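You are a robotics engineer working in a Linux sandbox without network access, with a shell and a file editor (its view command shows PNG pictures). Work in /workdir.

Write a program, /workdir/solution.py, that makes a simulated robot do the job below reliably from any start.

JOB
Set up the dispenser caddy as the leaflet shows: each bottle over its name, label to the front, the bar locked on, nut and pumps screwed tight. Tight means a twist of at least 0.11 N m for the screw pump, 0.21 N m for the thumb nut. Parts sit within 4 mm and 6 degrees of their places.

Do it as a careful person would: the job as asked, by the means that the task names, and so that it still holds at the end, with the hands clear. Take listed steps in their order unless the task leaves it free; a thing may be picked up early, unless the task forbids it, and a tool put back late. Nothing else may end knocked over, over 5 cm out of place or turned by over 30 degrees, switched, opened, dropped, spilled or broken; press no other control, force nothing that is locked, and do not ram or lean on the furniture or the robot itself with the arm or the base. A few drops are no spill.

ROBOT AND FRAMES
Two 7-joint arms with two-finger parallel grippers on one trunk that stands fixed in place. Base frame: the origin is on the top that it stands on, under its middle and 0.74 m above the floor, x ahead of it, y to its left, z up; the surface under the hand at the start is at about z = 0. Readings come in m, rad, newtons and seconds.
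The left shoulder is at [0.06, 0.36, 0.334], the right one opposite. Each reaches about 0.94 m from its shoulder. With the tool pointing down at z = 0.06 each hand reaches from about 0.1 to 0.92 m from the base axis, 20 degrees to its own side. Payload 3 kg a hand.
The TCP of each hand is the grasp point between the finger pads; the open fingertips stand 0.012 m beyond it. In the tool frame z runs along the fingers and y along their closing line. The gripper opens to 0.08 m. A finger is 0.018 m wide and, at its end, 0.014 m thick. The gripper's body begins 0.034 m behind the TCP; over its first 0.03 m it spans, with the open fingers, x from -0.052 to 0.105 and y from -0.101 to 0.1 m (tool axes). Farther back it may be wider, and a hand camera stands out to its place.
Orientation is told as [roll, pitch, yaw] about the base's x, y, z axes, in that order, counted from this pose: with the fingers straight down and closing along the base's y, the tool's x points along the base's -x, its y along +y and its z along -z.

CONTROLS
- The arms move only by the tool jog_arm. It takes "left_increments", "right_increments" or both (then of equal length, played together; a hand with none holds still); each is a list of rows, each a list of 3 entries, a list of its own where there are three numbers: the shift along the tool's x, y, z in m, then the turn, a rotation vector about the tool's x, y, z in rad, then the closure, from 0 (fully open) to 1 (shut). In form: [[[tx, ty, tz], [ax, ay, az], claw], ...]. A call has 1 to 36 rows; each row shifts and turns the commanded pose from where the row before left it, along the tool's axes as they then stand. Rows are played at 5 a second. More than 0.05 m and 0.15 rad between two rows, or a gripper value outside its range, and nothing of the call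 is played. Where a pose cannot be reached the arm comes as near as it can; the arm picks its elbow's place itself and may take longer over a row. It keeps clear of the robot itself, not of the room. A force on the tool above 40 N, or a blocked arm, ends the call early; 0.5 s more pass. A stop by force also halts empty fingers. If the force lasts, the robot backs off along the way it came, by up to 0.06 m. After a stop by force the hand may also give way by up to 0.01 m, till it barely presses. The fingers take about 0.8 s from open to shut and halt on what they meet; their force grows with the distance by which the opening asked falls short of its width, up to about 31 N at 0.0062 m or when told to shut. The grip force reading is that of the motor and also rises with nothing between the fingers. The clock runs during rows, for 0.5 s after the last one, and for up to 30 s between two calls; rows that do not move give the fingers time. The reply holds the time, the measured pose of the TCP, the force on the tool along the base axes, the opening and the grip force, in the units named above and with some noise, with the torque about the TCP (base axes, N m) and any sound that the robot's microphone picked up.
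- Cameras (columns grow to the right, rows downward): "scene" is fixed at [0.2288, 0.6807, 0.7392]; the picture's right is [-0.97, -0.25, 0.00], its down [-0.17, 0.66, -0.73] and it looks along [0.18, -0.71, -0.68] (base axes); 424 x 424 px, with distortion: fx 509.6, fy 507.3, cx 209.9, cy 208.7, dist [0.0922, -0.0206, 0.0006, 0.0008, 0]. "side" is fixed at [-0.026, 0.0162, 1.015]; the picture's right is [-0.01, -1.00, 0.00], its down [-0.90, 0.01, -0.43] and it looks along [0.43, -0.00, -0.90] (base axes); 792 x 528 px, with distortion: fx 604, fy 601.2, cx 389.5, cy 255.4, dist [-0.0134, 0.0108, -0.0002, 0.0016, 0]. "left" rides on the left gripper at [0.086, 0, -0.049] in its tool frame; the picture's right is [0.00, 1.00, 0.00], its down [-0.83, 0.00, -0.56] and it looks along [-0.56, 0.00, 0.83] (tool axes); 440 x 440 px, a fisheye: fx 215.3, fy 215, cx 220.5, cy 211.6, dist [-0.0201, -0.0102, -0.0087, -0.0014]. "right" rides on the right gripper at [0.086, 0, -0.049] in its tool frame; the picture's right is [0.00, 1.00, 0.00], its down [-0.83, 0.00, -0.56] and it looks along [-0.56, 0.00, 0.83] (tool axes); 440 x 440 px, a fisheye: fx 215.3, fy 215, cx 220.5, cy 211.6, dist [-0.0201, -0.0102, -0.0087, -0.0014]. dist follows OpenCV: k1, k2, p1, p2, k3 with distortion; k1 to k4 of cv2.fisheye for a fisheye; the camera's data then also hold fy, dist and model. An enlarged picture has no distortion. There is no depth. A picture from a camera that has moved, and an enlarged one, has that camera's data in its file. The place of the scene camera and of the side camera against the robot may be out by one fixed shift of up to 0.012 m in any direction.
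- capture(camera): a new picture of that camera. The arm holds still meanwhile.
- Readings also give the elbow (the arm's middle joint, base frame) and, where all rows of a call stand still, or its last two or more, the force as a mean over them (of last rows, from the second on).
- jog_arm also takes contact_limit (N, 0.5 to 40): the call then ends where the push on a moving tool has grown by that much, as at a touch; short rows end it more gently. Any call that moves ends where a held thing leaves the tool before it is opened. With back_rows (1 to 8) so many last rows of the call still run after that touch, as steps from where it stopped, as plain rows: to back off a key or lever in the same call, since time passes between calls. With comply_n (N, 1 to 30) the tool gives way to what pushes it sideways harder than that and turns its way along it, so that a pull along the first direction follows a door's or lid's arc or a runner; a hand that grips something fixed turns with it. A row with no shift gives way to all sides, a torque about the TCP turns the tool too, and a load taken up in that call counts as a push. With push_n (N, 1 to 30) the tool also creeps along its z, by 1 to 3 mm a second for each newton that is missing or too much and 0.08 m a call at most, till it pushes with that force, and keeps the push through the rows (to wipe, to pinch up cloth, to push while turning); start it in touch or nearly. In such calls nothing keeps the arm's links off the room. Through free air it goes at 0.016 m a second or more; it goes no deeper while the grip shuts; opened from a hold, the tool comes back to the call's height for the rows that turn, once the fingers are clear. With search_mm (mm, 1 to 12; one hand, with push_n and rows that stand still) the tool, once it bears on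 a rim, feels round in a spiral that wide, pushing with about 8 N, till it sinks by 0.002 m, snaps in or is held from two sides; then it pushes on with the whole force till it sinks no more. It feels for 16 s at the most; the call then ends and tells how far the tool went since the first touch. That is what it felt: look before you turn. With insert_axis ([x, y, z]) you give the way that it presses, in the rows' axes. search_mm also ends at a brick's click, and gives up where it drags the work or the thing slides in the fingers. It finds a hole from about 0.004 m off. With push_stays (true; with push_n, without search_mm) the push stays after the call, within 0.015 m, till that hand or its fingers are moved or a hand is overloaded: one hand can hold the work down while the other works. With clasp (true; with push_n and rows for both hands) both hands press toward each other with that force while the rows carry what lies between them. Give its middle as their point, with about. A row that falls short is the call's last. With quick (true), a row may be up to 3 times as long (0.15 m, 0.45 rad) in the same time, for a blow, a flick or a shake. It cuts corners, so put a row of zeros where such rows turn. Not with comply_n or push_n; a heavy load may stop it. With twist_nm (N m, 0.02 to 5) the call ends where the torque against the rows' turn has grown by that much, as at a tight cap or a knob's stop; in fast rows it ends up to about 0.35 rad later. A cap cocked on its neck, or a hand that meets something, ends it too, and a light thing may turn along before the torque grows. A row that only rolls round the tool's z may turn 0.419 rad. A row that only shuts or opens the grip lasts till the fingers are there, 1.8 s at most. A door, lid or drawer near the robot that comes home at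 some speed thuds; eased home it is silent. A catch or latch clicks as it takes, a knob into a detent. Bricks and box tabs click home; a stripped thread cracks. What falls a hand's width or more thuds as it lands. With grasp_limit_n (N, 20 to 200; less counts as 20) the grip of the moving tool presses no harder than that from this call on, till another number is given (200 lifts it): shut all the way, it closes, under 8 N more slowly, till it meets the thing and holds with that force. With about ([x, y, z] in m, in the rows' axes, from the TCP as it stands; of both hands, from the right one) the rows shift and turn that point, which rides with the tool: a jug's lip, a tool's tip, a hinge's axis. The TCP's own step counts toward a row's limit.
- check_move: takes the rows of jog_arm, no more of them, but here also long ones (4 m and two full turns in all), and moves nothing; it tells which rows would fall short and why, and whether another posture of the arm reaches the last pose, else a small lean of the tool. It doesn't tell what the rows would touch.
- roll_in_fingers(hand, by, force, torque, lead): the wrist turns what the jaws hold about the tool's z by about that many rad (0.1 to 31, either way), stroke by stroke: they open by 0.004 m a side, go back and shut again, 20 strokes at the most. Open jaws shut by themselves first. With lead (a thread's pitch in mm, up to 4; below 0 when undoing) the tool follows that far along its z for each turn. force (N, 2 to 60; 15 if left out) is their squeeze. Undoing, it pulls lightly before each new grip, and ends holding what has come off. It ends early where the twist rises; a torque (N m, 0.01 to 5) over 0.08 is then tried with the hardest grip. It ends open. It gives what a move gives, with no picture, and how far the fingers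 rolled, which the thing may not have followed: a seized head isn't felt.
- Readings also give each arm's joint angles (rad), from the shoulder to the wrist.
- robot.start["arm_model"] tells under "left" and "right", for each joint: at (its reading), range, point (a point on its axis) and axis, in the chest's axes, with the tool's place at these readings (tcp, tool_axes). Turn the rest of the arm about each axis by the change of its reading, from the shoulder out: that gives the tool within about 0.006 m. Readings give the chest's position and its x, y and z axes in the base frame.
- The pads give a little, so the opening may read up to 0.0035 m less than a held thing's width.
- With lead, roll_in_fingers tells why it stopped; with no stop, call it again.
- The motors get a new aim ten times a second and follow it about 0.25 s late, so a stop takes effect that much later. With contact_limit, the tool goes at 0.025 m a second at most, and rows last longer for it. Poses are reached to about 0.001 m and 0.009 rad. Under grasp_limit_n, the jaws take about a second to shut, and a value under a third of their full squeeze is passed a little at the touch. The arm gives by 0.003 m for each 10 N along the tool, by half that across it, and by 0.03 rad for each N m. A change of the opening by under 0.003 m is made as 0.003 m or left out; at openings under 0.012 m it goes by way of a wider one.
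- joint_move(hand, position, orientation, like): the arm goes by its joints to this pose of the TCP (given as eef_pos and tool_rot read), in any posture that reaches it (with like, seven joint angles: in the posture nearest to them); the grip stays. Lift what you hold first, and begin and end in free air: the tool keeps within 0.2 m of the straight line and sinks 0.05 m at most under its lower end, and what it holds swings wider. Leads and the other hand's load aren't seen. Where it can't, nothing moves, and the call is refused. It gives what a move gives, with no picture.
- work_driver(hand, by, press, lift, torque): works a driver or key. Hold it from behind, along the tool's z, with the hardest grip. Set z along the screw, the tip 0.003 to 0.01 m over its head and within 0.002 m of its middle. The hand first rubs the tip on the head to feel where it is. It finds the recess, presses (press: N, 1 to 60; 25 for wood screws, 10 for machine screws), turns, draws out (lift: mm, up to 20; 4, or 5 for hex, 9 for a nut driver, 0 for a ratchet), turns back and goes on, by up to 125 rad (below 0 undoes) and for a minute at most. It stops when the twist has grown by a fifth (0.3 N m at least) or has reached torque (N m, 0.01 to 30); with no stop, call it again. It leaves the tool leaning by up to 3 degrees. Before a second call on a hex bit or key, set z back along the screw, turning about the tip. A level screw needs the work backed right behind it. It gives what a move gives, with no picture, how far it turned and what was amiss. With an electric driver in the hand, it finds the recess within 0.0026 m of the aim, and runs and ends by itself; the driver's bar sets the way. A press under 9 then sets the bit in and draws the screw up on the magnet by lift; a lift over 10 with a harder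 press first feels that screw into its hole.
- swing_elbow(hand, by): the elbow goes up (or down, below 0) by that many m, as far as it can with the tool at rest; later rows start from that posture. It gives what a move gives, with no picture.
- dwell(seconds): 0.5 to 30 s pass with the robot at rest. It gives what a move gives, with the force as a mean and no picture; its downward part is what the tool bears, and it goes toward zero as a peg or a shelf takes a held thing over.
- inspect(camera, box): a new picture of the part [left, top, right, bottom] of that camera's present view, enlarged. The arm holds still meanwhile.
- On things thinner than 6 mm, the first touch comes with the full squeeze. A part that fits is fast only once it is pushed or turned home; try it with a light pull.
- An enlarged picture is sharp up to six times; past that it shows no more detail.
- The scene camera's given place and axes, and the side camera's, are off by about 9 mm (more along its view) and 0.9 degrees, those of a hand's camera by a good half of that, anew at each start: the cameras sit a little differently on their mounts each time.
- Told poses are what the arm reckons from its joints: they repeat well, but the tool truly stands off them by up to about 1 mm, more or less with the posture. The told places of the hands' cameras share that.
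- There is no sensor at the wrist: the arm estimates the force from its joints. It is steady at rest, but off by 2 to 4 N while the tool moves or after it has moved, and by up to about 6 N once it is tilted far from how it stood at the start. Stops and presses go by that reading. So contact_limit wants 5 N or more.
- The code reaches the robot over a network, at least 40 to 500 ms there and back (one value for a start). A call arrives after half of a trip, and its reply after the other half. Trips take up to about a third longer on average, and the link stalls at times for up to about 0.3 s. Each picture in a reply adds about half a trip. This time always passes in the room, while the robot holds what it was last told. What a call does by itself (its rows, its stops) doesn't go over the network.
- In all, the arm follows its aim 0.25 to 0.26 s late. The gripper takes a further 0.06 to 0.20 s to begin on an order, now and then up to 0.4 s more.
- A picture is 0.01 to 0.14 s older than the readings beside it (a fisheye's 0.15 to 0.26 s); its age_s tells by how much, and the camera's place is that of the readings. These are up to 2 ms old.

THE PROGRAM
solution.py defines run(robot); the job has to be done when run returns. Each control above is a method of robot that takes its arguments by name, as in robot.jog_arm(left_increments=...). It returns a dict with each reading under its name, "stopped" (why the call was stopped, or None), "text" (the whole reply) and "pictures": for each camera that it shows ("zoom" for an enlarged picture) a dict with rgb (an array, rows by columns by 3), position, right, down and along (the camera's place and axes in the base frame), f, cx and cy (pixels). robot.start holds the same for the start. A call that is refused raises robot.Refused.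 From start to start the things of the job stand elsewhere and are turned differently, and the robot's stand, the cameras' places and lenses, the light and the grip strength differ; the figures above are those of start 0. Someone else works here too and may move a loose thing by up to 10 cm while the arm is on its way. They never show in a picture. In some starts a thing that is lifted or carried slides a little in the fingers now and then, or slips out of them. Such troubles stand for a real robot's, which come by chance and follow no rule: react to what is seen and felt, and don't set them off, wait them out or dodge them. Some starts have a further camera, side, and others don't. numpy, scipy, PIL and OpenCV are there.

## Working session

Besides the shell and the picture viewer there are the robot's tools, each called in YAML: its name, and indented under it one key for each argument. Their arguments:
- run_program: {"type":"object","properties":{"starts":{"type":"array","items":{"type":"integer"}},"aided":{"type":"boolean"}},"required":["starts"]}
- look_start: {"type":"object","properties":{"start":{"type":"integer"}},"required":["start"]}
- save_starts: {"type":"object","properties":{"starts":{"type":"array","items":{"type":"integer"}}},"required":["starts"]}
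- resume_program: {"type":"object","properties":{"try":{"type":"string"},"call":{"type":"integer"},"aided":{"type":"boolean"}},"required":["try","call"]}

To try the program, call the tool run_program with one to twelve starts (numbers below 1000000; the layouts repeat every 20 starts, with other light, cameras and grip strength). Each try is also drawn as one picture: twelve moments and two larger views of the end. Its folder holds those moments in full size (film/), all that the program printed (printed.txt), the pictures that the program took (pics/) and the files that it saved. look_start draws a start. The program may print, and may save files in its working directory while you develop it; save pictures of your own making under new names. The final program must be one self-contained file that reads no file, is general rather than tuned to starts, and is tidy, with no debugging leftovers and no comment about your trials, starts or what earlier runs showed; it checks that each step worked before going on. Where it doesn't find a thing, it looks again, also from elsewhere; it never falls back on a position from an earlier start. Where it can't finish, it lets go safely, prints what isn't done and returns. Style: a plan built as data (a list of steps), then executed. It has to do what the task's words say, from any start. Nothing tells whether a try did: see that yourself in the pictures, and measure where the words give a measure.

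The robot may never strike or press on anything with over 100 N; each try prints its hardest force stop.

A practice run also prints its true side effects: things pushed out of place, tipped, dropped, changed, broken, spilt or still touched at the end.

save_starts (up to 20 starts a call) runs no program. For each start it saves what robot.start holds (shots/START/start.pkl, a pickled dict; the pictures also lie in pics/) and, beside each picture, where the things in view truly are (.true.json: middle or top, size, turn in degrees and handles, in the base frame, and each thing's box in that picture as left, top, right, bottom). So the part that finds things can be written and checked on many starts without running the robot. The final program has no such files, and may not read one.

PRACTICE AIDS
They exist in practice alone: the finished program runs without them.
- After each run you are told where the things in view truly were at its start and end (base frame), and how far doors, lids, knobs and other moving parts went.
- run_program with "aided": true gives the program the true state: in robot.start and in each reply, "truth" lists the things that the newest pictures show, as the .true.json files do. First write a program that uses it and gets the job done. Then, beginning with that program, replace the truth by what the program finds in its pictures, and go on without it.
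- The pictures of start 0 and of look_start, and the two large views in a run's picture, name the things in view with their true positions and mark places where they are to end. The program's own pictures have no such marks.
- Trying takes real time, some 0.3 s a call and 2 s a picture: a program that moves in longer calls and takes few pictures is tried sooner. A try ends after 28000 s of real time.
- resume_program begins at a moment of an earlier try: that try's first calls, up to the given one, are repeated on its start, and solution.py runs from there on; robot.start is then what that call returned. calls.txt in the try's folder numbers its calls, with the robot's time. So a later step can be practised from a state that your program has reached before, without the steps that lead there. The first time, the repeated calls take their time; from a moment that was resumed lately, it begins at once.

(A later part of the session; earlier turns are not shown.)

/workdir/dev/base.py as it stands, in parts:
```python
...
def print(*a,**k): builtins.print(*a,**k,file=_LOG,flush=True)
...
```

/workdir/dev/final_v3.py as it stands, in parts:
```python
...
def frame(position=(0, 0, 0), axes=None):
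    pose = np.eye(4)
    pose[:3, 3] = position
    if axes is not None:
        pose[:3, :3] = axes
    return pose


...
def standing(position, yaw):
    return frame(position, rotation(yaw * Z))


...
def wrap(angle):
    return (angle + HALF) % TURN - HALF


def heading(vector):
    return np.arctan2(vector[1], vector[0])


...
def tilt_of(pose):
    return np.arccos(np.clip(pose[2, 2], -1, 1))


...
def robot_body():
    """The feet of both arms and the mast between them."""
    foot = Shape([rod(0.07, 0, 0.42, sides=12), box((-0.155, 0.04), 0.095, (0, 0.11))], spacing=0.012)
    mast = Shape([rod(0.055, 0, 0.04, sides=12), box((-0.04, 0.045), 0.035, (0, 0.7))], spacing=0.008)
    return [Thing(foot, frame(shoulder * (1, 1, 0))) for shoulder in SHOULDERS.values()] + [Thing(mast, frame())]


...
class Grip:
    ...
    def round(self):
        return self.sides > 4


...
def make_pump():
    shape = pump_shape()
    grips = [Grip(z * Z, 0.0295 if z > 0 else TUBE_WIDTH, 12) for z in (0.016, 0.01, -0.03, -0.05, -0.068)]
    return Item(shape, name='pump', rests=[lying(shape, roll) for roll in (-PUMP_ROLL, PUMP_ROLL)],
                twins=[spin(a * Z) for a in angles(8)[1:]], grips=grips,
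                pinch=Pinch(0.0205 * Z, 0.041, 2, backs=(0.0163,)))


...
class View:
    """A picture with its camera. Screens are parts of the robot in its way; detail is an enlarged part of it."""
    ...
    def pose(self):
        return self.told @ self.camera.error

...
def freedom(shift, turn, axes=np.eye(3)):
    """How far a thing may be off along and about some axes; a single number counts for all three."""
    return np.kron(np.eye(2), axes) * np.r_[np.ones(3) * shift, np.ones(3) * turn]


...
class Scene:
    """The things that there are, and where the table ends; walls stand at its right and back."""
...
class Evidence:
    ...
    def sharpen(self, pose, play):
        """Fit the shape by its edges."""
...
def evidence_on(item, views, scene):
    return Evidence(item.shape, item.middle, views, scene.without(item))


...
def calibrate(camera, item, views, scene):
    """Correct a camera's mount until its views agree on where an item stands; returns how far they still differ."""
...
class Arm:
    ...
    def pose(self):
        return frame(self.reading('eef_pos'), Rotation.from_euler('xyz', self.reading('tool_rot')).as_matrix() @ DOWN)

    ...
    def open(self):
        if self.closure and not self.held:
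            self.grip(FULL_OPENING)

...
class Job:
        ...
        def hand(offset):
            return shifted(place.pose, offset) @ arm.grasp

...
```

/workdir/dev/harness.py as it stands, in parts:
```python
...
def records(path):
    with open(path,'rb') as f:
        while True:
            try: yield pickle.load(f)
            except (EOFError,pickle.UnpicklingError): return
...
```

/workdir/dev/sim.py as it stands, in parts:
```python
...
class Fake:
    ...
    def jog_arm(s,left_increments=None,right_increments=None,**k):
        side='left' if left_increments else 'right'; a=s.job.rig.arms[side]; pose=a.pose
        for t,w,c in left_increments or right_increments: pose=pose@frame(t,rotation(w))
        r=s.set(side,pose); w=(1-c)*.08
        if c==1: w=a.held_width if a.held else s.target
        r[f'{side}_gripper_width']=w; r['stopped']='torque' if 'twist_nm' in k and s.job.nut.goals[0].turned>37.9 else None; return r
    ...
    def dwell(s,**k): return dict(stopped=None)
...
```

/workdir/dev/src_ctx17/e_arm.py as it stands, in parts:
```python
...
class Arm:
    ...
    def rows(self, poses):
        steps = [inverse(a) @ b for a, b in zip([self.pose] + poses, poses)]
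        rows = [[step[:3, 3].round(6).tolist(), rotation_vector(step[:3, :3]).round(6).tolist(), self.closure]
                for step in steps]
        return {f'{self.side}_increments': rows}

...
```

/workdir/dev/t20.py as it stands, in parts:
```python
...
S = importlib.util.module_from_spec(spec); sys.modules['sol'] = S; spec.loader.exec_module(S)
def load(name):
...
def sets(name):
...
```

View /workdir/dev/v/a.png

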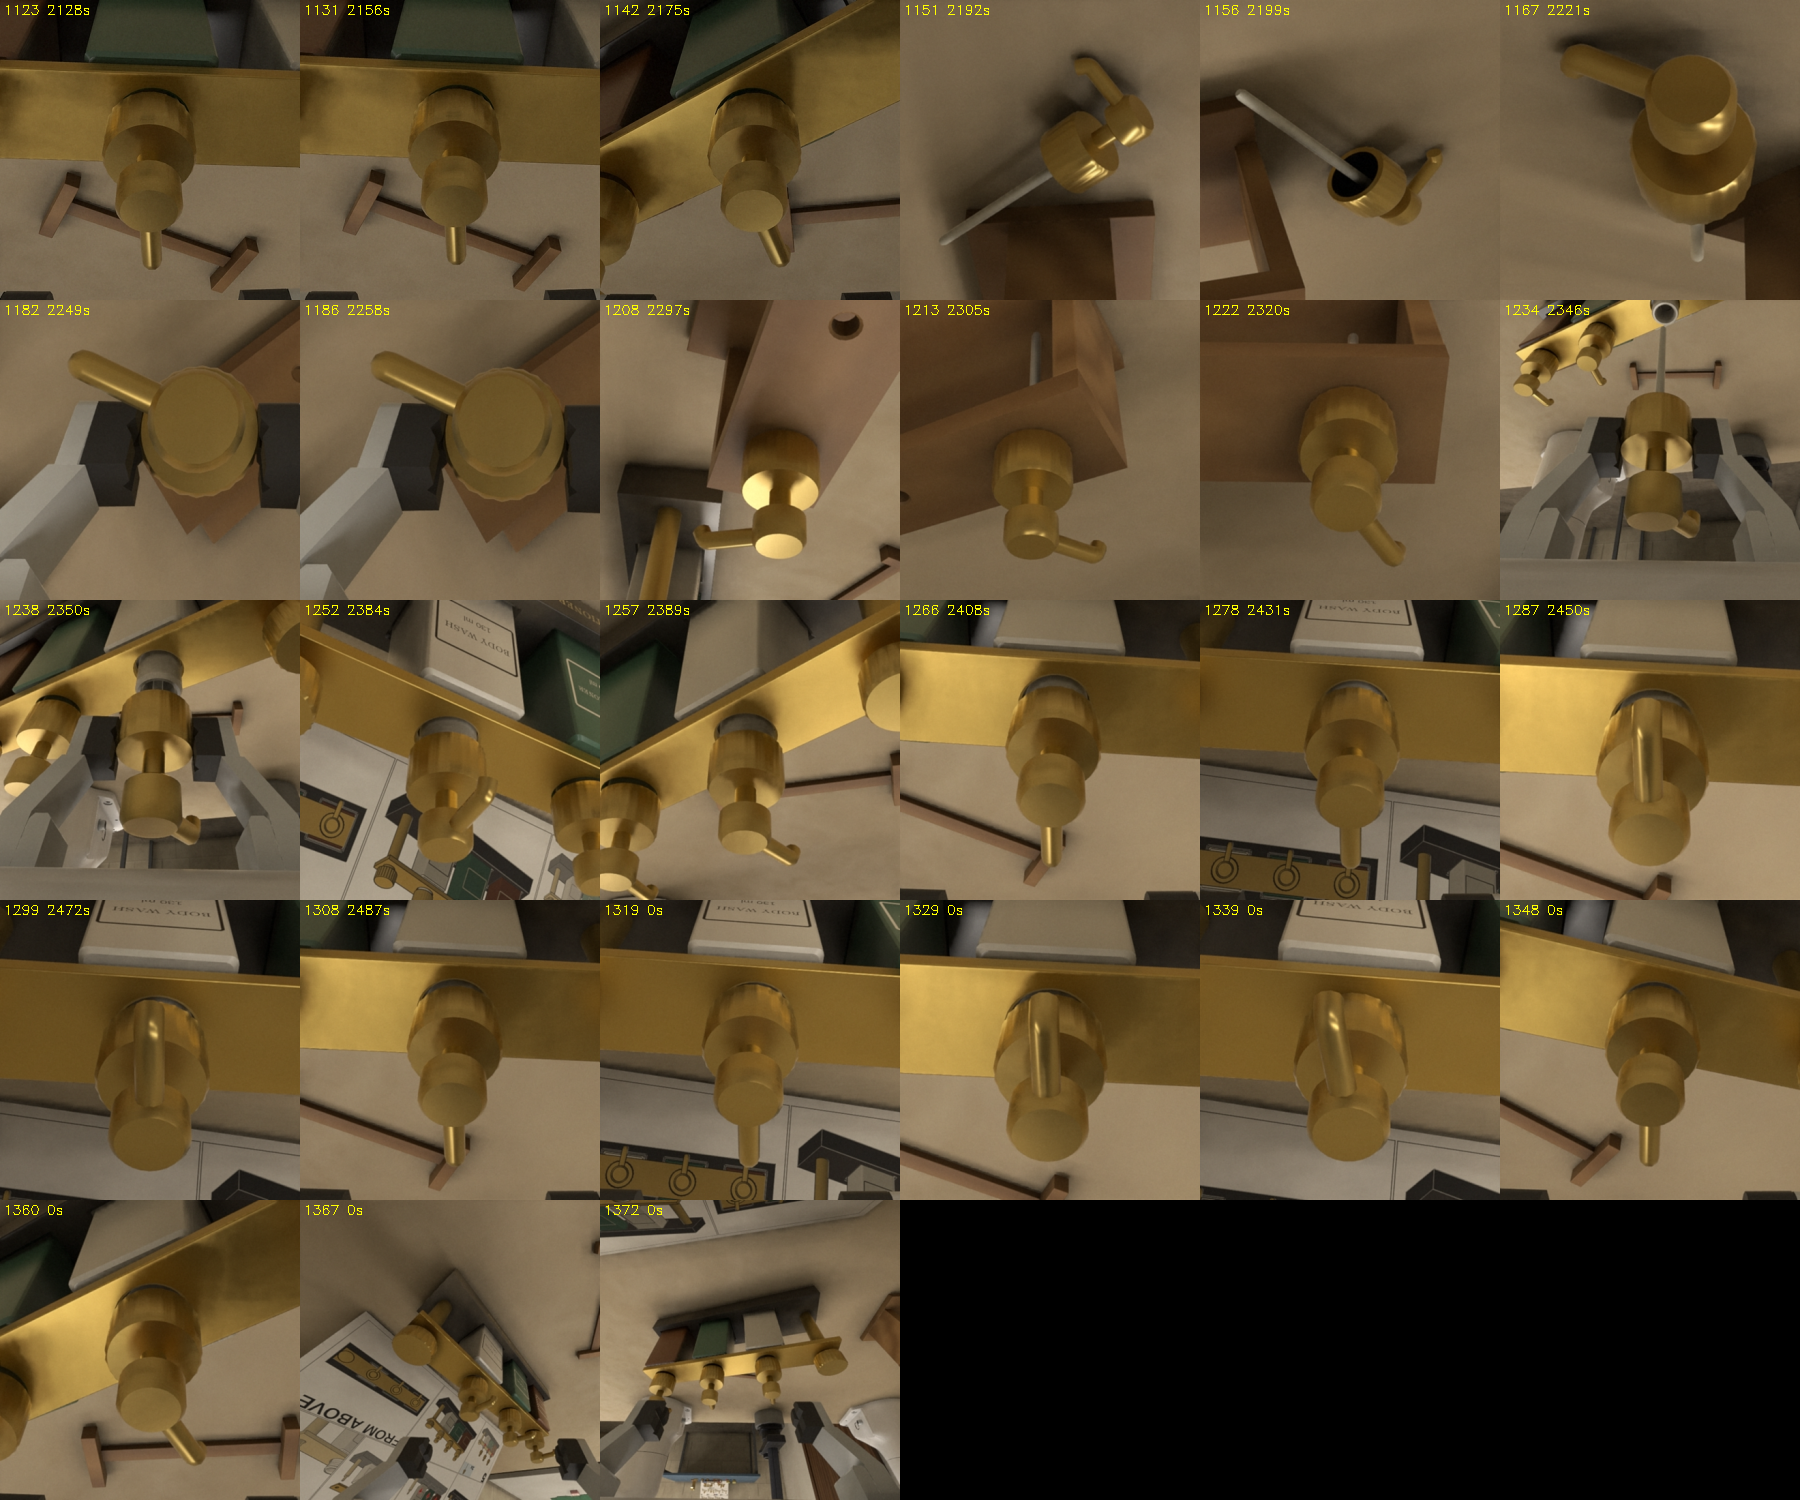

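```bash
cd /workdir; sed -n '944,992p' runs/061_start223/calls.txt | tr '\n' ';'; echo; cat > dev/t22.py <<'EOF'
"""t22.py RUN caddyx caddyy caddyyaw neckname pics... : pump yaw against the caddy in recorded pictures"""
import sys; sys.path.insert(0,'/workdir/dev')
import os; os.environ['SOL'] = '/workdir/dev/final_v3.py'
from t20 import *
name = sys.argv[1]
gen = sets(name); cams = {}
for _ in range(2):
    close, caddy, scene = next(gen); S.calibrate(close[0].camera, caddy, close, scene); cams[close[0].side] = close[0].camera
run = '/workdir/runs/' + name
def view(n):
    f = glob.glob(f'{run}/pics/{n-1:03d}_*.json')[0]; side = f.split('_')[-1][:-5]
    def pic(f):
        p = json.load(open(f)); p['rgb'] = np.array(Image.open(f[:-5] + '.png').convert('RGB')); return p
    v = S.View(pic(f), cams[side], [])
    axes = S.Rotation.from_matrix(v.told[:3, :3] @ np.array([[0, 1, 0], [-.83, 0, -.56], [-.56, 0, .83]])).as_matrix()
    v.hand = S.frame(v.told[:3, 3] - axes @ S.CAMERA, axes)
    v.detail = S.View(pic(f'{run}/pics/{n:03d}_zoom.json'), cams[side], [])
    return v
neck = np.array([float(a) for a in sys.argv[2].split(',')]); cyaw = np.radians(float(sys.argv[3]))
for a in sys.argv[4:]:
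    n, z, y0 = a.split(':'); v = view(int(n)); z = float(z)
    pump = S.make_pump(); res = []
    xy = neck if z else v.hand[:2, 3]
    z = z or v.hand[2, 3] - 0.013
    for y in np.radians(float(y0)) + np.arange(-.4, .41, .1):
        pump.pose = S.standing((*xy, z), cyaw + y)
        ev = S.evidence_on(pump, [v], S.Scene(S.robot_body()))
        f = ev.sharpen(ev.sharpen(pump.pose, S.freedom((.002, .002, .003), (.01, .01, .1))).pose, S.freedom(.001, (.01, .01, .05)))
        res.append((round(f.outline, 2), round(np.degrees(S.wrap(S.heading(f.pose[:3, 0]) - cyaw))), round(np.degrees(S.tilt_of(f.pose)),1), np.round(f.pose[:3, 3] * 1000, 1).tolist()))
    print(n, sorted(res)[::-1][:2], flush=True)
EOF
cd dev; OMP_NUM_THREADS=1 timeout 500 python3 t22.py 061_start223 0.400,0.148 -76 1018:0:0 1022:0:0 1037:.114:0 1042:.114:0 1050:.114:0 1062:.1125:180 1082:.111:0 1123:.108:0 1131:.108:0 1142:.108:-13
```

```text
944 1787.4 s dwell;945 1787.8 s capture;946 1788.3 s inspect;947 1792.6 s jog_arm;948 1793.9 s jog_arm;949 1795.2 s jog_arm;950 1796.7 s jog_arm;951 1798.2 s dwell;952 1803.5 s jog_arm;953 1804.0 s check_move;954 1805.8 s joint_move;955 1808.3 s joint_move;956 1809.8 s dwell;957 1810.2 s capture;958 1810.8 s inspect;959 1816.5 s jog_arm;960 1818.0 s dwell;961 1818.4 s capture;962 1819.0 s inspect;963 1821.3 s jog_arm;964 1822.7 s jog_arm;965 1824.2 s jog_arm;966 1829.0 s jog_arm;967 1830.2 s jog_arm;968 1831.7 s dwell;969 1835.6 s jog_arm;970 1836.3 s check_move;971 1837.9 s joint_move;972 1839.4 s jog_arm;973 1840.9 s dwell;974 1842.5 s dwell;975 1842.8 s capture;976 1843.4 s inspect;977 1844.3 s check_move;978 1849.2 s joint_move;979 1850.7 s dwell;980 1851.1 s capture;981 1851.6 s inspect;982 1855.3 s check_move;983 1855.7 s check_move;984 1857.2 s jog_arm;985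 1858.8 s dwell;986 1860.8 s joint_move;987 1862.3 s dwell;988 1862.7 s capture;989 1863.3 s inspect;990 1869.2 s jog_arm;991 1870.5 s jog_arm;992 1871.8 s jog_arm;
1018 [(np.float64(0.56), 18, np.float64(0.1), [402.0, 148.4, 226.4]), (np.float64(0.54), 21, np.float64(0.0), [401.6, 148.0, 226.4])]
1022 [(np.float64(0.43), -7, np.float64(0.2), [402.8, 150.0, 138.2]), (np.float64(0.42), 23, np.float64(0.2), [402.6, 149.8, 137.2])]
1037 [(np.float64(0.64), 3, np.float64(0.2), [400.6, 148.3, 113.3]), (np.float64(0.63), 4, np.float64(0.1), [400.6, 148.3, 113.3])]
1042 [(np.float64(0.59), 4, np.float64(0.1), [400.0, 149.1, 113.9]), (np.float64(0.59), 4, np.float64(0.1), [399.9, 149.1, 113.9])]
1050 [(np.float64(0.58), 4, np.float64(0.2), [400.4, 149.0, 113.9]), (np.float64(0.57), 4, np.float64(0.1), [400.5, 149.0, 113.8])]
1062 [(np.float64(0.56), -178, np.float64(0.2), [400.5, 148.9, 112.5]), (np.float64(0.55), -178, np.float64(0.1), [400.5, 148.9, 112.5])]
1082 [(np.float64(0.59), 2, np.float64(0.1), [400.6, 149.0, 111.3]), (np.float64(0.58), 2, np.float64(0.1), [400.5, 149.0, 111.2])]
1123 [(np.float64(0.57), 4, np.float64(0.1), [400.4, 149.0, 108.1]), (np.float64(0.57), 4, np.float64(0.1), [400.4, 149.0, 108.1])]
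1131 [(np.float64(0.55), 4, np.float64(0.2), [400.6, 148.8, 108.1]), (np.float64(0.51), 1, np.float64(0.1), [400.3, 148.6, 107.5])]
1142 [(np.float64(0.62), -15, np.float64(0.3), [399.8, 148.0, 107.7]), (np.float64(0.61), -14, np.float64(0.2), [399.9, 148.0, 107.8])]
```

```bash
cd /workdir; sed -n '1058,1081p' runs/061_start223/calls.txt | tr '\n' ';'; grep -nE "^(LIGHTEST|HARDEST|STEADY|COLLAR_PITCH)|LIGHTEST,|STEADY,.*=" src/*.py | head; ls runs/061_start223/pics | grep -E '^11[234]' | tr '\n' ' '
```

```text
1058 2009.1 s jog_arm;1059 2010.6 s dwell;1060 2011.0 s capture;1061 2011.5 s inspect;1062 2013.3 s check_move;1063 2013.7 s check_move;1064 2014.8 s jog_arm;1065 2016.2 s dwell;1066 2017.5 s joint_move;1067 2019.1 s dwell;1068 2019.6 s capture;1069 2020.1 s inspect;1070 2024.9 s jog_arm;1071 2026.2 s jog_arm;1072 2028.0 s jog_arm;1073 2029.5 s dwell;1074 2031.8 s jog_arm;1075 2033.5 s jog_arm;1076 2035.1 s dwell;1077 2038.8 s jog_arm;1078 2040.3 s dwell;1079 2040.7 s capture;1080 2041.3 s inspect;1081 2045.6 s joint_move;src/e_arm.py:3:STEADY, EASY, SLOW, GENTLE = (0.025, 0.14), (0.005, 0.095), (0.005, 0.05), (0.001, 0.02)    # length and angle of a row
src/e_arm.py:5:LIGHTEST, HARDEST = 20, 200     # limits of the grip
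src/g_job.py:469:                met, offset = self.stroke(nut, sides, min(ahead, HALF), NUT_PITCH, LIGHTEST, EASY, twist_nm=NUT_TORQUE)
src/g_job.py:490:            offset = self.stroke(pump, {-QUARTER: 0, QUARTER: 0.4}, angle, COLLAR_PITCH, LIGHTEST, STEADY)[1]
1122_left.json 1122_left.png 1123_zoom.json 1123_zoom.png 1130_left.json 1130_left.png 1131_zoom.json 1131_zoom.png 1141_left.json 1141_left.png 1142_zoom.json 1142_zoom.png 
```

```bash
cd /workdir; cat > solution.py <<'EOF'
import numpy as np
def run(robot):
    def yaw():
        r = robot.capture(camera='left')
        return [(t['name'][:9], t.get('turn', t.get('turned'))) for t in r['truth'] if 'pump' in t['name'] and 'stand' not in t['name'] or 'condi' in t['name'] or 'caddy' in t['name']]
    r = robot.capture(camera='left'); print(r['truth'][0])
    print(yaw())
    still = [[0, 0, 0], [0, 0, 0], 1]
    for k in range(16):
        r = robot.jog_arm(left_increments=[[[0, 0, 0.0008 if k == 0 else 0.00002], [0, 0, 0.0 if k == 0 else 0.04], 1], still, still, still])
        print(k, round(np.degrees(r['left_tool_rot'][2]), 1), 'Tz', r['left_wrist_torque'][2], 'Fz', r['left_contact_force'][2], 'w', r['left_gripper_width'], r['left_finger_force'], yaw())
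EOF
```

```text
(no output)
```

resume_program:
  try: "061_start223"
  call: 1073
  aided: true

```text
start 223: the program ran to its end; ended at 2068 s after 34 calls; force stops 0; side effects: pd pump0 is still touched; picture: runs/062_start223/film.png
truly, at the start (base frame, m): dispenser caddy middle [0.404, 0.12, 0.059], turned -77.0 degrees; shampoo bottle middle [0.289, 0.412, 0.056], turned -163.0 degrees; conditioner bottle middle [0.234, 0.3, 0.056], turned 167.0 degrees; body wash bottle middle [0.369, 0.36, 0.056], turned -96.0 degrees; locking bar middle [0.243, 0.108, 0.015], turned -100.0 degrees; screw pump middle [0.406, -0.147, 0.076], turned -93.0 degrees; screw pump middle [0.411, -0.212, 0.076], turned -85.0 degrees; screw pump middle [0.446, -0.342, 0.011], turned -47.0 degrees; thumb nut middle [0.168, -0.088, 0.011], turned 86.0 degrees; leaflet middle [0.617, 0.202, 0.133], turned -83.0 degrees; pump stand middle [0.42, -0.211, 0.047], turned -85.0 degrees
truly, at the end (base frame, m): dispenser caddy middle [0.406, 0.123, 0.059], turned -76.0 degrees; shampoo bottle middle [0.383, 0.216, 0.064], turned -78.0 degrees; conditioner bottle middle [0.4, 0.148, 0.064], turned -78.0 degrees; body wash bottle middle [0.416, 0.08, 0.064], turned -76.0 degrees; locking bar middle [0.408, 0.12, 0.101], turned -76.0 degrees; screw pump middle [0.391, 0.149, 0.09], turned -90.0 degrees; screw pump middle [0.374, 0.214, 0.09], turned -75.0 degrees; screw pump middle [0.446, -0.342, 0.011], turned -47.0 degrees; thumb nut middle [0.433, 0.014, 0.115], turned 105.0 degrees; bar rest middle [0.242, 0.103, 0.006], turned -100.0 degrees; leaflet middle [0.617, 0.202, 0.133], turned -83.0 degrees; pump stand middle [0.42, -0.211, 0.047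], turned -85.0 degrees
59], 'size': [0.26, 0.068, 0.118], 'yaw': -76.0, 'tilt': 0, 'foot_top_z': [0.0, 0.118]}
[('dispenser', None), ('condition', None), ('screw pum', None), ('screw pum', None), ('screw pum', None)]
0 -161.9 Tz -0.04 Fz 3.9 w 0.0294 19.9 [('dispenser', None), ('condition', None), ('screw pum', None), ('screw pum', None), ('screw pum', None)]
1 -163.9 Tz -0.01 Fz 2.7 w 0.0294 19.6 [('dispenser', None), ('condition', None), ('screw pum', None), ('screw pum', None), ('screw pum', None)]
2 -166.1 Tz 0.03 Fz 4.1 w 0.0294 20.3 [('dispenser', None), ('condition', None), ('screw pum', None), ('screw pum', None), ('screw pum', None)]
3 -168.4 Tz 0.05 Fz 3.8 w 0.0294 19.7 [('dispenser', None), ('condition', None), ('screw pum', None), ('screw pum', None), ('screw pum', None)]
4 -170.7 Tz 0.11 Fz 3.7 w 0.0294 19.9 [('dispenser', None), ('condition', None), ('screw pum', None), ('screw pum', None), ('screw pum', None)]
5 -172.9 Tz 0.07 Fz 4.1 w 0.0294 19.9 [('dispenser', None), ('condition', None), ('screw pum', None), ('screw pum', None), ('screw pum', None)]
6 -175.3 Tz 0.04 Fz 2.9 w 0.0294 19.8 [('dispenser', None), ('condition', None), ('screw pum', None), ('screw pum', None), ('screw pum', None)]
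7 -177.6 Tz -0.05 Fz 3.7 w 0.0294 19.7 [('dispenser', None), ('condition', None), ('screw pum', None), ('screw pum', None), ('screw pum', None)]
8 180.0 Tz -0.1 Fz 2.4 w 0.0291 19.4 [('dispenser', None), ('condition', None), ('screw pum', None), ('screw pum', None), ('screw pum', None)]
9 178.1 Tz -0.02 Fz 2.3 w 0.0291 17.9 [('dispenser', None), ('condition', None), ('screw pum', None), ('screw pum', None), ('screw pum', None)]
10 175.6 Tz 0.14 Fz 2.9 w 0.0291 18.3 [('dispenser', None), ('condition', None), ('screw pum', None), ('screw pum', None), ('screw pum', None)]
11 173.4 Tz 0.11 Fz 3.0 w 0.0291 18.3 [('dispenser', None), ('condition', None), ('screw pum', None), ('screw pum', None), ('screw pum', None)]
12 171.2 Tz 0.17 Fz 3.3 w 0.0291 18.1 [('dispenser', None), ('condition', None), ('screw pum', None), ('screw pum', None), ('screw pum', None)]
13 168.8 Tz 0.15 Fz 3.1 w 0.0291 17.8 [('dispenser', None), ('condition', None), ('screw pum', None), ('screw pum', None), ('screw pum', None)]
14 166.6 Tz 0.16 Fz 2.6 w 0.0291 17.3 [('dispenser', None), ('condition', None), ('screw pum', None), ('screw pum', None), ('screw pum', None)]
15 164.5 Tz 0.16 Fz 1.3 w 0.0291 17.5 [('dispenser', None), ('condition', None), ('screw pum', None), ('screw pum', None), ('screw pum', None)]
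```

```bash
cd /workdir; cp solution.py dev/exp_torque.py; cp dev/final_v3.py solution.py
```

```text
(no output)
```

```bash
cd /workdir; cat > solution.py <<'EOF'
import numpy as np
def run(robot):
    def yaw():
        r = robot.capture(camera='left')
        return [t['yaw'] for t in r['truth'] if 'pump' in t['name'] and 'stand' not in t['name'] and abs(t.get('middle', [0,0,0])[1]-.149)<.02 or 'condi' in t['name'] or 'caddy' in t['name']]
    print(robot.capture(camera='left')['truth'][4])
    still = [[0, 0, 0], [0, 0, 0], 1]
    def step(k, z, a, **kw):
        r = robot.jog_arm(left_increments=[[[0, 0, z], [0, 0, a], 1], still, still, still, still, still], **kw)
        print(k, round(np.degrees(r['left_tool_rot'][2]), 1), 'Tz', r['left_wrist_torque'][2], 'Fz', r['left_contact_force'][2], 'w', r['left_gripper_width'], r['left_finger_force'], yaw(), r['stopped'])
    for k in range(16):
        step(k, 0.0008 if k == 0 else 0.00002, 0.0 if k == 0 else 0.04)
    for k in range(3):
        step('back', 0, -0.02)
    step('hard', 0, 0, grasp_limit_n=200)
    for k in range(12):
        step(k, 0.00002, 0.04)
EOF
```

```text
(no output)
```

resume_program:
  try: "061_start223"
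  call: 1073
  aided: true

```text
start 223: the program ran to its end; ended at 2116 s after 65 calls; force stops 0; side effects: pd pump0 is still touched; picture: runs/063_start223/film.png
truly, at the start (base frame, m): dispenser caddy middle [0.404, 0.12, 0.059], turned -77.0 degrees; shampoo bottle middle [0.289, 0.412, 0.056], turned -163.0 degrees; conditioner bottle middle [0.234, 0.3, 0.056], turned 167.0 degrees; body wash bottle middle [0.369, 0.36, 0.056], turned -96.0 degrees; locking bar middle [0.243, 0.108, 0.015], turned -100.0 degrees; screw pump middle [0.406, -0.147, 0.076], turned -93.0 degrees; screw pump middle [0.411, -0.212, 0.076], turned -85.0 degrees; screw pump middle [0.446, -0.342, 0.011], turned -47.0 degrees; thumb nut middle [0.168, -0.088, 0.011], turned 86.0 degrees; leaflet middle [0.617, 0.202, 0.133], turned -83.0 degrees; pump stand middle [0.42, -0.211, 0.047], turned -85.0 degrees
truly, at the end (base frame, m): dispenser caddy middle [0.406, 0.123, 0.059], turned -76.0 degrees; shampoo bottle middle [0.383, 0.216, 0.064], turned -78.0 degrees; conditioner bottle middle [0.4, 0.148, 0.064], turned -78.0 degrees; body wash bottle middle [0.416, 0.08, 0.064], turned -76.0 degrees; locking bar middle [0.408, 0.12, 0.101], turned -76.0 degrees; screw pump middle [0.391, 0.149, 0.09], turned -90.0 degrees; screw pump middle [0.374, 0.214, 0.09], turned -75.0 degrees; screw pump middle [0.446, -0.342, 0.011], turned -47.0 degrees; thumb nut middle [0.433, 0.014, 0.115], turned 105.0 degrees; bar rest middle [0.242, 0.103, 0.006], turned -100.0 degrees; leaflet middle [0.617, 0.202, 0.133], turned -83.0 degrees; pump stand middle [0.42, -0.211, 0.047], turned -85.0 degrees
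{'name': 'locking bar', 'centre': [0.408, 0.12, 0.101], 'size': [0.246, 0.038, 0.006], 'yaw': -76.0, 'tilt': 0, 'foot_top_z': [0.098, 0.104]}
0 -161.9 Tz -0.04 Fz 4.0 w 0.0294 20.5 [-76.0, -76.0] None
1 -163.7 Tz -0.02 Fz 3.0 w 0.0294 20.2 [-76.0, -76.0] None
2 -166.1 Tz 0.03 Fz 4.2 w 0.0294 19.5 [-76.0, -76.0] None
3 -168.5 Tz 0.07 Fz 3.8 w 0.0294 19.7 [-76.0, -77.0] None
4 -170.7 Tz 0.09 Fz 3.5 w 0.0294 19.4 [-76.0, -77.0] None
5 -173.0 Tz 0.05 Fz 4.0 w 0.0294 19.5 [-76.0, -78.0] None
6 -175.2 Tz 0.03 Fz 3.0 w 0.0294 19.2 [-76.0, -78.0] None
7 -177.5 Tz -0.06 Fz 3.1 w 0.0294 19.1 [-76.0, -78.0] None
8 179.9 Tz -0.09 Fz 2.9 w 0.0291 19.0 [-76.0, -78.0] None
9 177.8 Tz -0.07 Fz 0.9 w 0.0291 18.2 [-76.0, -78.0] None
10 175.7 Tz 0.09 Fz 3.7 w 0.0291 18.3 [-76.0, -78.0] None
11 173.4 Tz 0.09 Fz 3.0 w 0.0291 18.4 [-76.0, -78.0] None
12 171.1 Tz 0.1 Fz 1.4 w 0.0291 17.3 [-76.0, -78.0] None
13 168.7 Tz 0.04 Fz 1.6 w 0.0291 18.0 [-76.0, -78.0] None
14 166.5 Tz 0.06 Fz 0.4 w 0.0291 17.2 [-76.0, -78.0] None
15 164.4 Tz 0.15 Fz 0.7 w 0.0291 17.8 [-76.0, -78.0] None
back 164.9 Tz -0.14 Fz 1.0 w 0.0291 17.8 [-76.0, -78.0] None
back 166.2 Tz -0.13 Fz -0.2 w 0.0291 17.8 [-76.0, -77.0] None
back 167.2 Tz -0.09 Fz -0.3 w 0.0291 18.1 [-76.0, -76.0] None
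hard 167.2 Tz -0.08 Fz -0.3 w 0.0286 39.3 [-76.0, -76.0] None
0 165.3 Tz -0.06 Fz -0.1 w 0.0286 39.8 [-76.0, -78.0] None
1 164.0 Tz 0.56 Fz -0.1 w 0.0286 39.7 [-76.0, -78.0] None
2 161.4 Tz 0.59 Fz 0.2 w 0.0288 40.3 [-76.0, -78.0] None
3 159.1 Tz 0.5 Fz -0.3 w 0.0288 40.8 [-76.0, -78.0] None
4 156.9 Tz 0.47 Fz -0.5 w 0.0291 41.3 [-76.0, -78.0] None
5 154.6 Tz 0.32 Fz 0.6 w 0.0291 41.1 [-76.0, -78.0] None
6 152.1 Tz 0.33 Fz 0.5 w 0.0291 40.2 [-76.0, -78.0] None
7 149.5 Tz 0.17 Fz 0.9 w 0.0291 41.0 [-76.0, -78.0] None
8 147.3 Tz 0.35 Fz -0.1 w 0.0291 41.0 [-76.0, -78.0] None
9 145.0 Tz 0.29 Fz -0.7 w 0.0291 40.9 [-76.0, -78.0] None
10 142.7 Tz 0.34 Fz 0.4 w 0.0288 41.1 [-76.0, -78.0] None
11 140.6 Tz 0.14 Fz 0.2 w 0.0288 39.9 [-76.0, -78.0] None
```

```bash
cd /workdir; cp solution.py dev/exp_torque.py; cp dev/final_v3.py solution.py; cat runs/063_start223/printed.txt | head -8
```

```text
{'name': 'locking bar', 'centre': [0.408, 0.12, 0.101], 'size': [0.246, 0.038, 0.006], 'yaw': -76.0, 'tilt': 0, 'foot_top_z': [0.098, 0.104]}
0 -161.9 Tz -0.04 Fz 4.0 w 0.0294 20.5 [-76.0, -76.0] None
1 -163.7 Tz -0.02 Fz 3.0 w 0.0294 20.2 [-76.0, -76.0] None
2 -166.1 Tz 0.03 Fz 4.2 w 0.0294 19.5 [-76.0, -76.0] None
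3 -168.5 Tz 0.07 Fz 3.8 w 0.0294 19.7 [-76.0, -77.0] None
4 -170.7 Tz 0.09 Fz 3.5 w 0.0294 19.4 [-76.0, -77.0] None
5 -173.0 Tz 0.05 Fz 4.0 w 0.0294 19.5 [-76.0, -78.0] None
6 -175.2 Tz 0.03 Fz 3.0 w 0.0294 19.2 [-76.0, -78.0] None
```

```bash
cd /workdir; cat dev/calls.py; cat > dev/t23.py <<'EOF'
"""t23.py RUN... : wrist torque at the end of the pump strokes"""
import sys, pickle, numpy as np, os
sys.path.insert(0,'/workdir/dev')
for name in sys.argv[1:]:
    f = f'/workdir/runs/{name}/calls.pkl'
    if not os.path.exists(f): continue
    C = []
    with open(f,'rb') as h:
        try:
            while True: C.append(pickle.load(h))
        except EOFError: pass
    if len(C) == 1: C = C[0]
    print(type(C[5]), [type(x) for x in C[5]] if not isinstance(C[5], dict) else C[5].keys()); print(str(C[5])[:600]); break
EOF
python3 dev/t23.py 056_start136
```

```text
import sys,numpy as np
from harness import records
np.set_printoptions(precision=4,suppress=True,linewidth=220)
run,a,b=sys.argv[1],int(sys.argv[2]),int(sys.argv[3])
for i,(n,k,r) in enumerate(records(f'../runs/{run}/calls.pkl')):
    if i>b: break
    if i>=a and n not in('check_move','inspect','capture'):
        h=k.get('hand') or ('left' if 'left_increments' in k else 'right' if 'right_increments' in k else h)
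        rows=k.get(h+'_increments')
        print(i,n,h[0],len(rows) if rows else '',{x:y for x,y in k.items() if 'incr' not in x and x not in('like','position','orientation','hand')},r.get(h+'_eef_pos'),r.get(h+'_tool_rot'),'F',r.get(h+'_contact_force'),'T',r.get(h+'_wrist_torque'),'w',r.get(h+'_gripper_width'),r.get(h+'_finger_force'),(r.get('stopped') or '')[:40])
    elif n=='jog_arm': h='left' if 'left_increments' in k else 'right'
    elif 'hand' in k: h=k['hand']
<class 'tuple'> [<class 'str'>, <class 'dict'>, <class 'dict'>]
('joint_move', {'hand': 'left', 'position': [0.4, 0.42, 0.36], 'orientation': [0.0, 0.5, 0.0], 'like': [-0.13697288773944624, -0.3148778998765831, 0.0022197283616899326, 2.2937636568826734, -0.06417610583466082, 1.6588043873864635, -0.12447847748309905]}, {'stopped': None, 'text': 't: 8.4\nleft_eef_pos: [0.3999, 0.4212, 0.3597]\nleft_tool_rot: [-0.009, 0.497, -0.005]\nleft_contact_force: [0.9, -1.4, 0.0]\nleft_wrist_torque: [0.05, -0.01, -0.17]\nleft_gripper_width: 0.0801\nleft_finger_force: 0.0\nleft_joint angles: [-0.129, -0.314, -0.009, 2.293, -0.063, 1.658, -0.131]\nleft_elbow: [0.0411, 0.
```

```bash
cd /workdir/dev; cat > t23.py <<'EOF'
"""t23.py RUN... : wrist torque at the end of the pump strokes"""
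import sys, numpy as np, os
from harness import records
last, free = [], []
for name in sys.argv[1:]:
    f = f'/workdir/runs/{name}/calls.pkl'
    if not os.path.exists(f): continue
    out, force, before = [], None, {}
    for i, (n, k, r) in enumerate(records(f)):
        if not isinstance(r, dict): continue
        if n == 'jog_arm':
            h = 'left' if 'left_increments' in k else 'right'; rows = k[h + '_increments']
            force = k.get('grasp_limit_n', force)
            turn = sum(row[1][2] for row in rows)
            if force == 20 and rows[0][2] == 1 and turn > .3 and 'twist_nm' not in k:
                out.append((round(turn, 1), round(r[h + '_wrist_torque'][2] - before[h + '_wrist_torque'][2], 2), r[h + '_wrist_torque'][2], r[h + '_finger_force']))
        if 'left_wrist_torque' in r: before = r
    fin = [o for o in out if o[0] < 1]; fr = [o for o in out if o[0] > 3]
    last += [o[1] for o in fin]; free += [o[1] for o in fr]
    print(name, 'final', [(o[1], round(o[3])) for o in fin], 'free', np.round(np.mean([o[1] for o in fr]), 2), np.round(np.std([o[1] for o in fr]), 2), flush=True)
print(len(last), np.mean(last), np.std(last), np.percentile(last, [5, 25, 50, 75, 95]), len(free), np.mean(free), np.std(free))
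EOF
timeout 560 python3 t23.py $(ls ../runs | grep -E '^(056|057|051)_')
```

```text
051_start111 final [(0.0, 19), (0.34, 19), (0.15, 19)] free -0.08 0.12
051_start112 final [(0.01, 19), (0.0, 19), (0.24, 19)] free -0.01 0.13
051_start114 final [(0.14, 22), (-0.02, 22), (0.11, 22)] free -0.06 0.18
051_start115 final [(0.19, 20), (0.17, 20), (0.08, 19)] free 0.01 0.11
051_start116 final [(0.08, 18), (0.25, 18), (0.3, 18)] free -0.01 0.13
051_start117 final [(0.06, 18), (0.12, 19), (0.07, 18)] free -0.01 0.09
051_start118 final [(0.0, 16), (0.13, 16), (0.09, 16)] free -0.01 0.12
051_start120 final [(0.12, 19), (-0.01, 19), (0.25, 19)] free 0.01 0.06
051_start121 final [(0.22, 17), (0.38, 17), (0.23, 16)] free -0.0 0.1
051_start122 final [(0.08, 21), (0.03, 18), (0.21, 20)] free 0.03 0.1
051_start124 final [(0.02, 20), (0.31, 20), (0.14, 20)] free 0.09 0.16
051_start127 final [] free nan nan
056_start136 final [(0.28, 19), (0.39, 19), (0.23, 20)] free 0.04 0.17
056_start139 final [(0.33, 20), (0.21, 20), (0.11, 20)] free 0.05 0.12
056_start140 final [(0.19, 20), (0.22, 20), (-0.08, 19)] free 0.05 0.14
056_start141 final [(0.13, 18), (0.13, 19), (0.24, 18)] free 0.06 0.09
056_start142 final [(0.03, 18), (0.16, 18), (0.12, 18)] free 0.03 0.1
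056_start144 final [(0.08, 17), (0.31, 18), (0.07, 18)] free 0.01 0.15
056_start147 final [(0.06, 20), (0.08, 19), (-0.03, 20)] free 0.05 0.14
056_start150 final [(0.17, 20), (0.22, 20), (0.34, 20)] free -0.0 0.09
056_start154 final [(0.15, 20), (0.21, 21), (0.34, 20)] free 0.02 0.07
056_start157 final [(0.08, 18), (0.16, 19), (0.22, 19)] free 0.04 0.09
056_start158 final [(0.01, 19), (0.29, 18), (0.2, 19)] free 0.0 0.09
056_start167 final [(0.18, 20), (0.22, 20), (0.24, 20)] free -0.06 0.06
057_start163 final [(0.22, 18), (0.11, 18), (0.21, 18)] free 0.01 0.07
057_start165 final [(0.26, 19), (0.08, 19), (0.1, 19)] free -0.04 0.1
057_start166 final [] free nan nan
057_start168 final [(0.06, 21), (0.19, 21), (0.08, 21)] free 0.02 0.13
057_start169 final [(0.27, 18), (0.1, 18), (0.14, 18)] free -0.03 0.08
057_start170 final [(0.26, 19), (0.3, 17), (0.04, 19)] free 0.06 0.06
057_start171 final [(0.2, 20), (0.18, 20), (0.16, 20)] free 0.04 0.12
057_start172 final [(-0.1, 16), (0.12, 16), (0.1, 16), (-0.12, 16), (0.21, 16)] free 0.02 0.08
057_start173 final [(0.2, 18), (-0.06, 18), (0.15, 17)] free -0.02 0.12
057_start175 final [(0.2, 20), (0.14, 19), (0.27, 19)] free -0.04 0.1
057_start178 final [(-0.06, 20), (0.11, 20), (0.15, 20)] free 0.03 0.1
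057_start187 final [(0.09, 18), (0.05, 18), (0.17, 19)] free 0.04 0.08
104 0.14769230769230768 0.10739243965323889 [-0.03  0.08  0.15  0.22  0.33] 408 0.010147058823529414 0.11752337248217809
numpy/_core/fromnumeric.py:3860: RuntimeWarning: Mean of empty slice.
  return _methods._mean(a, axis=axis, dtype=dtype,
numpy/_core/_methods.py:144: RuntimeWarning: invalid value encountered in scalar divide
  ret = ret.dtype.type(ret / rcount)
numpy/_core/_methods.py:222: RuntimeWarning: Degrees of freedom <= 0 for slice
  ret = _var(a, axis=axis, dtype=dtype, out=out, ddof=ddof,
numpy/_core/_methods.py:180: RuntimeWarning: invalid value encountered in divide
  arrmean = um.true_divide(arrmean, div, out=arrmean,
numpy/_core/_methods.py:214: RuntimeWarning: invalid value encountered in scalar divide
  ret = ret.dtype.type(ret / rcount)
```

```bash
cd /workdir; cat > solution.py <<'EOF'
import numpy as np
def run(robot):
    def yaw():
        r = robot.capture(camera='left')
        return [t['yaw'] for t in r['truth'] if 'screw pump' in t['name'] and abs(t['centre'][1]-.149)<.02 or 'condi' in t['name'] or 'caddy' in t['name']]
    def jog(z, a, c, n=1, rest=3, **kw):
        return robot.jog_arm(left_increments=[[[0, 0, z / n], [0, 0, a / n], c]] * n + [[[0, 0, 0], [0, 0, 0], c]] * rest, **kw)
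    def sweep(c):
        return np.array([jog(0, 0.04, c)['left_wrist_torque'][2] for _ in range(15)])
    np.set_printoptions(precision=2, suppress=True, linewidth=200)
    jog(0.0008, 0, 1); print(yaw())
    first = sweep(1); print(yaw())
    def back():
        jog(0, 0, .5, rest=6); jog(0, -0.75, .5, 8); jog(0, 0.15, .5, 3)
    back(); base = sweep(.5); back(); base2 = sweep(.5)
    print('base', base); print('base', base2); base = (base + base2) / 2
    print('first', first - base)
    for force in (20, 24, 28, 32):
        back(); jog(0, 0, .5); jog(0, 0, 1, rest=0, grasp_limit_n=force); r = robot.dwell(seconds=.8)
        net = sweep(1) - base
        print(force, r['left_finger_force'], r['left_gripper_width'], net, 'mean', net.mean().round(2), 'max', net.max().round(2), yaw())
EOF
```

```text
(no output)
```

resume_program:
  try: "061_start223"
  call: 1073
  aided: true

```text
start 223: the program ran to its end; ended at 2279 s after 142 calls; force stops 0; side effects: pd pump0 is still touched; picture: runs/064_start223/film.png
truly, at the start (base frame, m): dispenser caddy middle [0.404, 0.12, 0.059], turned -77.0 degrees; shampoo bottle middle [0.289, 0.412, 0.056], turned -163.0 degrees; conditioner bottle middle [0.234, 0.3, 0.056], turned 167.0 degrees; body wash bottle middle [0.369, 0.36, 0.056], turned -96.0 degrees; locking bar middle [0.243, 0.108, 0.015], turned -100.0 degrees; screw pump middle [0.406, -0.147, 0.076], turned -93.0 degrees; screw pump middle [0.411, -0.212, 0.076], turned -85.0 degrees; screw pump middle [0.446, -0.342, 0.011], turned -47.0 degrees; thumb nut middle [0.168, -0.088, 0.011], turned 86.0 degrees; leaflet middle [0.617, 0.202, 0.133], turned -83.0 degrees; pump stand middle [0.42, -0.211, 0.047], turned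 -85.0 degrees
truly, at the end (base frame, m): dispenser caddy middle [0.406, 0.123, 0.059], turned -76.0 degrees; shampoo bottle middle [0.383, 0.216, 0.064], turned -78.0 degrees; conditioner bottle middle [0.4, 0.149, 0.064], turned -78.0 degrees; body wash bottle middle [0.416, 0.08, 0.064], turned -76.0 degrees; locking bar middle [0.408, 0.12, 0.101], turned -76.0 degrees; screw pump middle [0.39, 0.149, 0.09], turned -90.0 degrees; screw pump middle [0.374, 0.214, 0.09], turned -75.0 degrees; screw pump middle [0.446, -0.342, 0.011], turned -47.0 degrees; thumb nut middle [0.433, 0.014, 0.115], turned 105.0 degrees; bar rest middle [0.242, 0.103, 0.006], turned -100.0 degrees; leaflet middle [0.617, 0.202, 0.133], turned -83.0 degrees; pump stand middle [0.42, -0.211, 0.047], turned -85.0 degrees
[-76.0, -76.0, -72.0]
[-76.0, -78.0, -89.0]
base [-0.2  -0.14 -0.19 -0.05 -0.14 -0.04 -0.11 -0.14 -0.16 -0.12 -0.1  -0.09 -0.12 -0.07 -0.07]
base [-0.09 -0.06  0.    0.   -0.07 -0.01  0.    0.04  0.02  0.07  0.04  0.01 -0.04 -0.05 -0.12]
first [ 0.11  0.05  0.01 -0.03  0.08  0.03  0.11  0.06  0.25  0.04  0.03  0.04  0.03  0.18  0.33]
20 19.6 0.0291 [0.11 0.1  0.3  0.12 0.26 0.14 0.14 0.11 0.13 0.02 0.08 0.13 0.35 0.33 0.41] mean 0.18 max 0.4 [-76.0, -78.0, -90.0]
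24 22.7 0.0291 [-0.    0.19  0.3   0.29  0.2   0.21  0.11  0.17  0.3   0.11 -0.03 -0.05  0.07  0.11  0.23] mean 0.15 max 0.3 [-76.0, -78.0, -90.0]
28 26.0 0.0288 [0.09 0.28 0.33 0.32 0.34 0.2  0.15 0.27 0.14 0.14 0.18 0.15 0.25 0.36 0.4 ] mean 0.24 max 0.4 [-76.0, -78.0, -90.0]
32 32.5 0.0288 [0.09 0.27 0.36 0.39 0.46 0.39 0.3  0.2  0.13 0.03 0.03 0.06 0.22 0.19 0.56] mean 0.25 max 0.56 [-76.0, -78.0, -90.0]
```

```bash
cd /workdir; cp solution.py dev/exp_torque.py; cp dev/final_v3.py solution.py; cat runs/064_start223/printed.txt
```

```text
[-76.0, -76.0, -72.0]
[-76.0, -78.0, -89.0]
base [-0.2  -0.14 -0.19 -0.05 -0.14 -0.04 -0.11 -0.14 -0.16 -0.12 -0.1  -0.09 -0.12 -0.07 -0.07]
base [-0.09 -0.06  0.    0.   -0.07 -0.01  0.    0.04  0.02  0.07  0.04  0.01 -0.04 -0.05 -0.12]
first [ 0.11  0.05  0.01 -0.03  0.08  0.03  0.11  0.06  0.25  0.04  0.03  0.04  0.03  0.18  0.33]
20 19.6 0.0291 [0.11 0.1  0.3  0.12 0.26 0.14 0.14 0.11 0.13 0.02 0.08 0.13 0.35 0.33 0.41] mean 0.18 max 0.4 [-76.0, -78.0, -90.0]
24 22.7 0.0291 [-0.    0.19  0.3   0.29  0.2   0.21  0.11  0.17  0.3   0.11 -0.03 -0.05  0.07  0.11  0.23] mean 0.15 max 0.3 [-76.0, -78.0, -90.0]
28 26.0 0.0288 [0.09 0.28 0.33 0.32 0.34 0.2  0.15 0.27 0.14 0.14 0.18 0.15 0.25 0.36 0.4 ] mean 0.24 max 0.4 [-76.0, -78.0, -90.0]
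32 32.5 0.0288 [0.09 0.27 0.36 0.39 0.46 0.39 0.3  0.2  0.13 0.03 0.03 0.06 0.22 0.19 0.56] mean 0.25 max 0.56 [-76.0, -78.0, -90.0]
```

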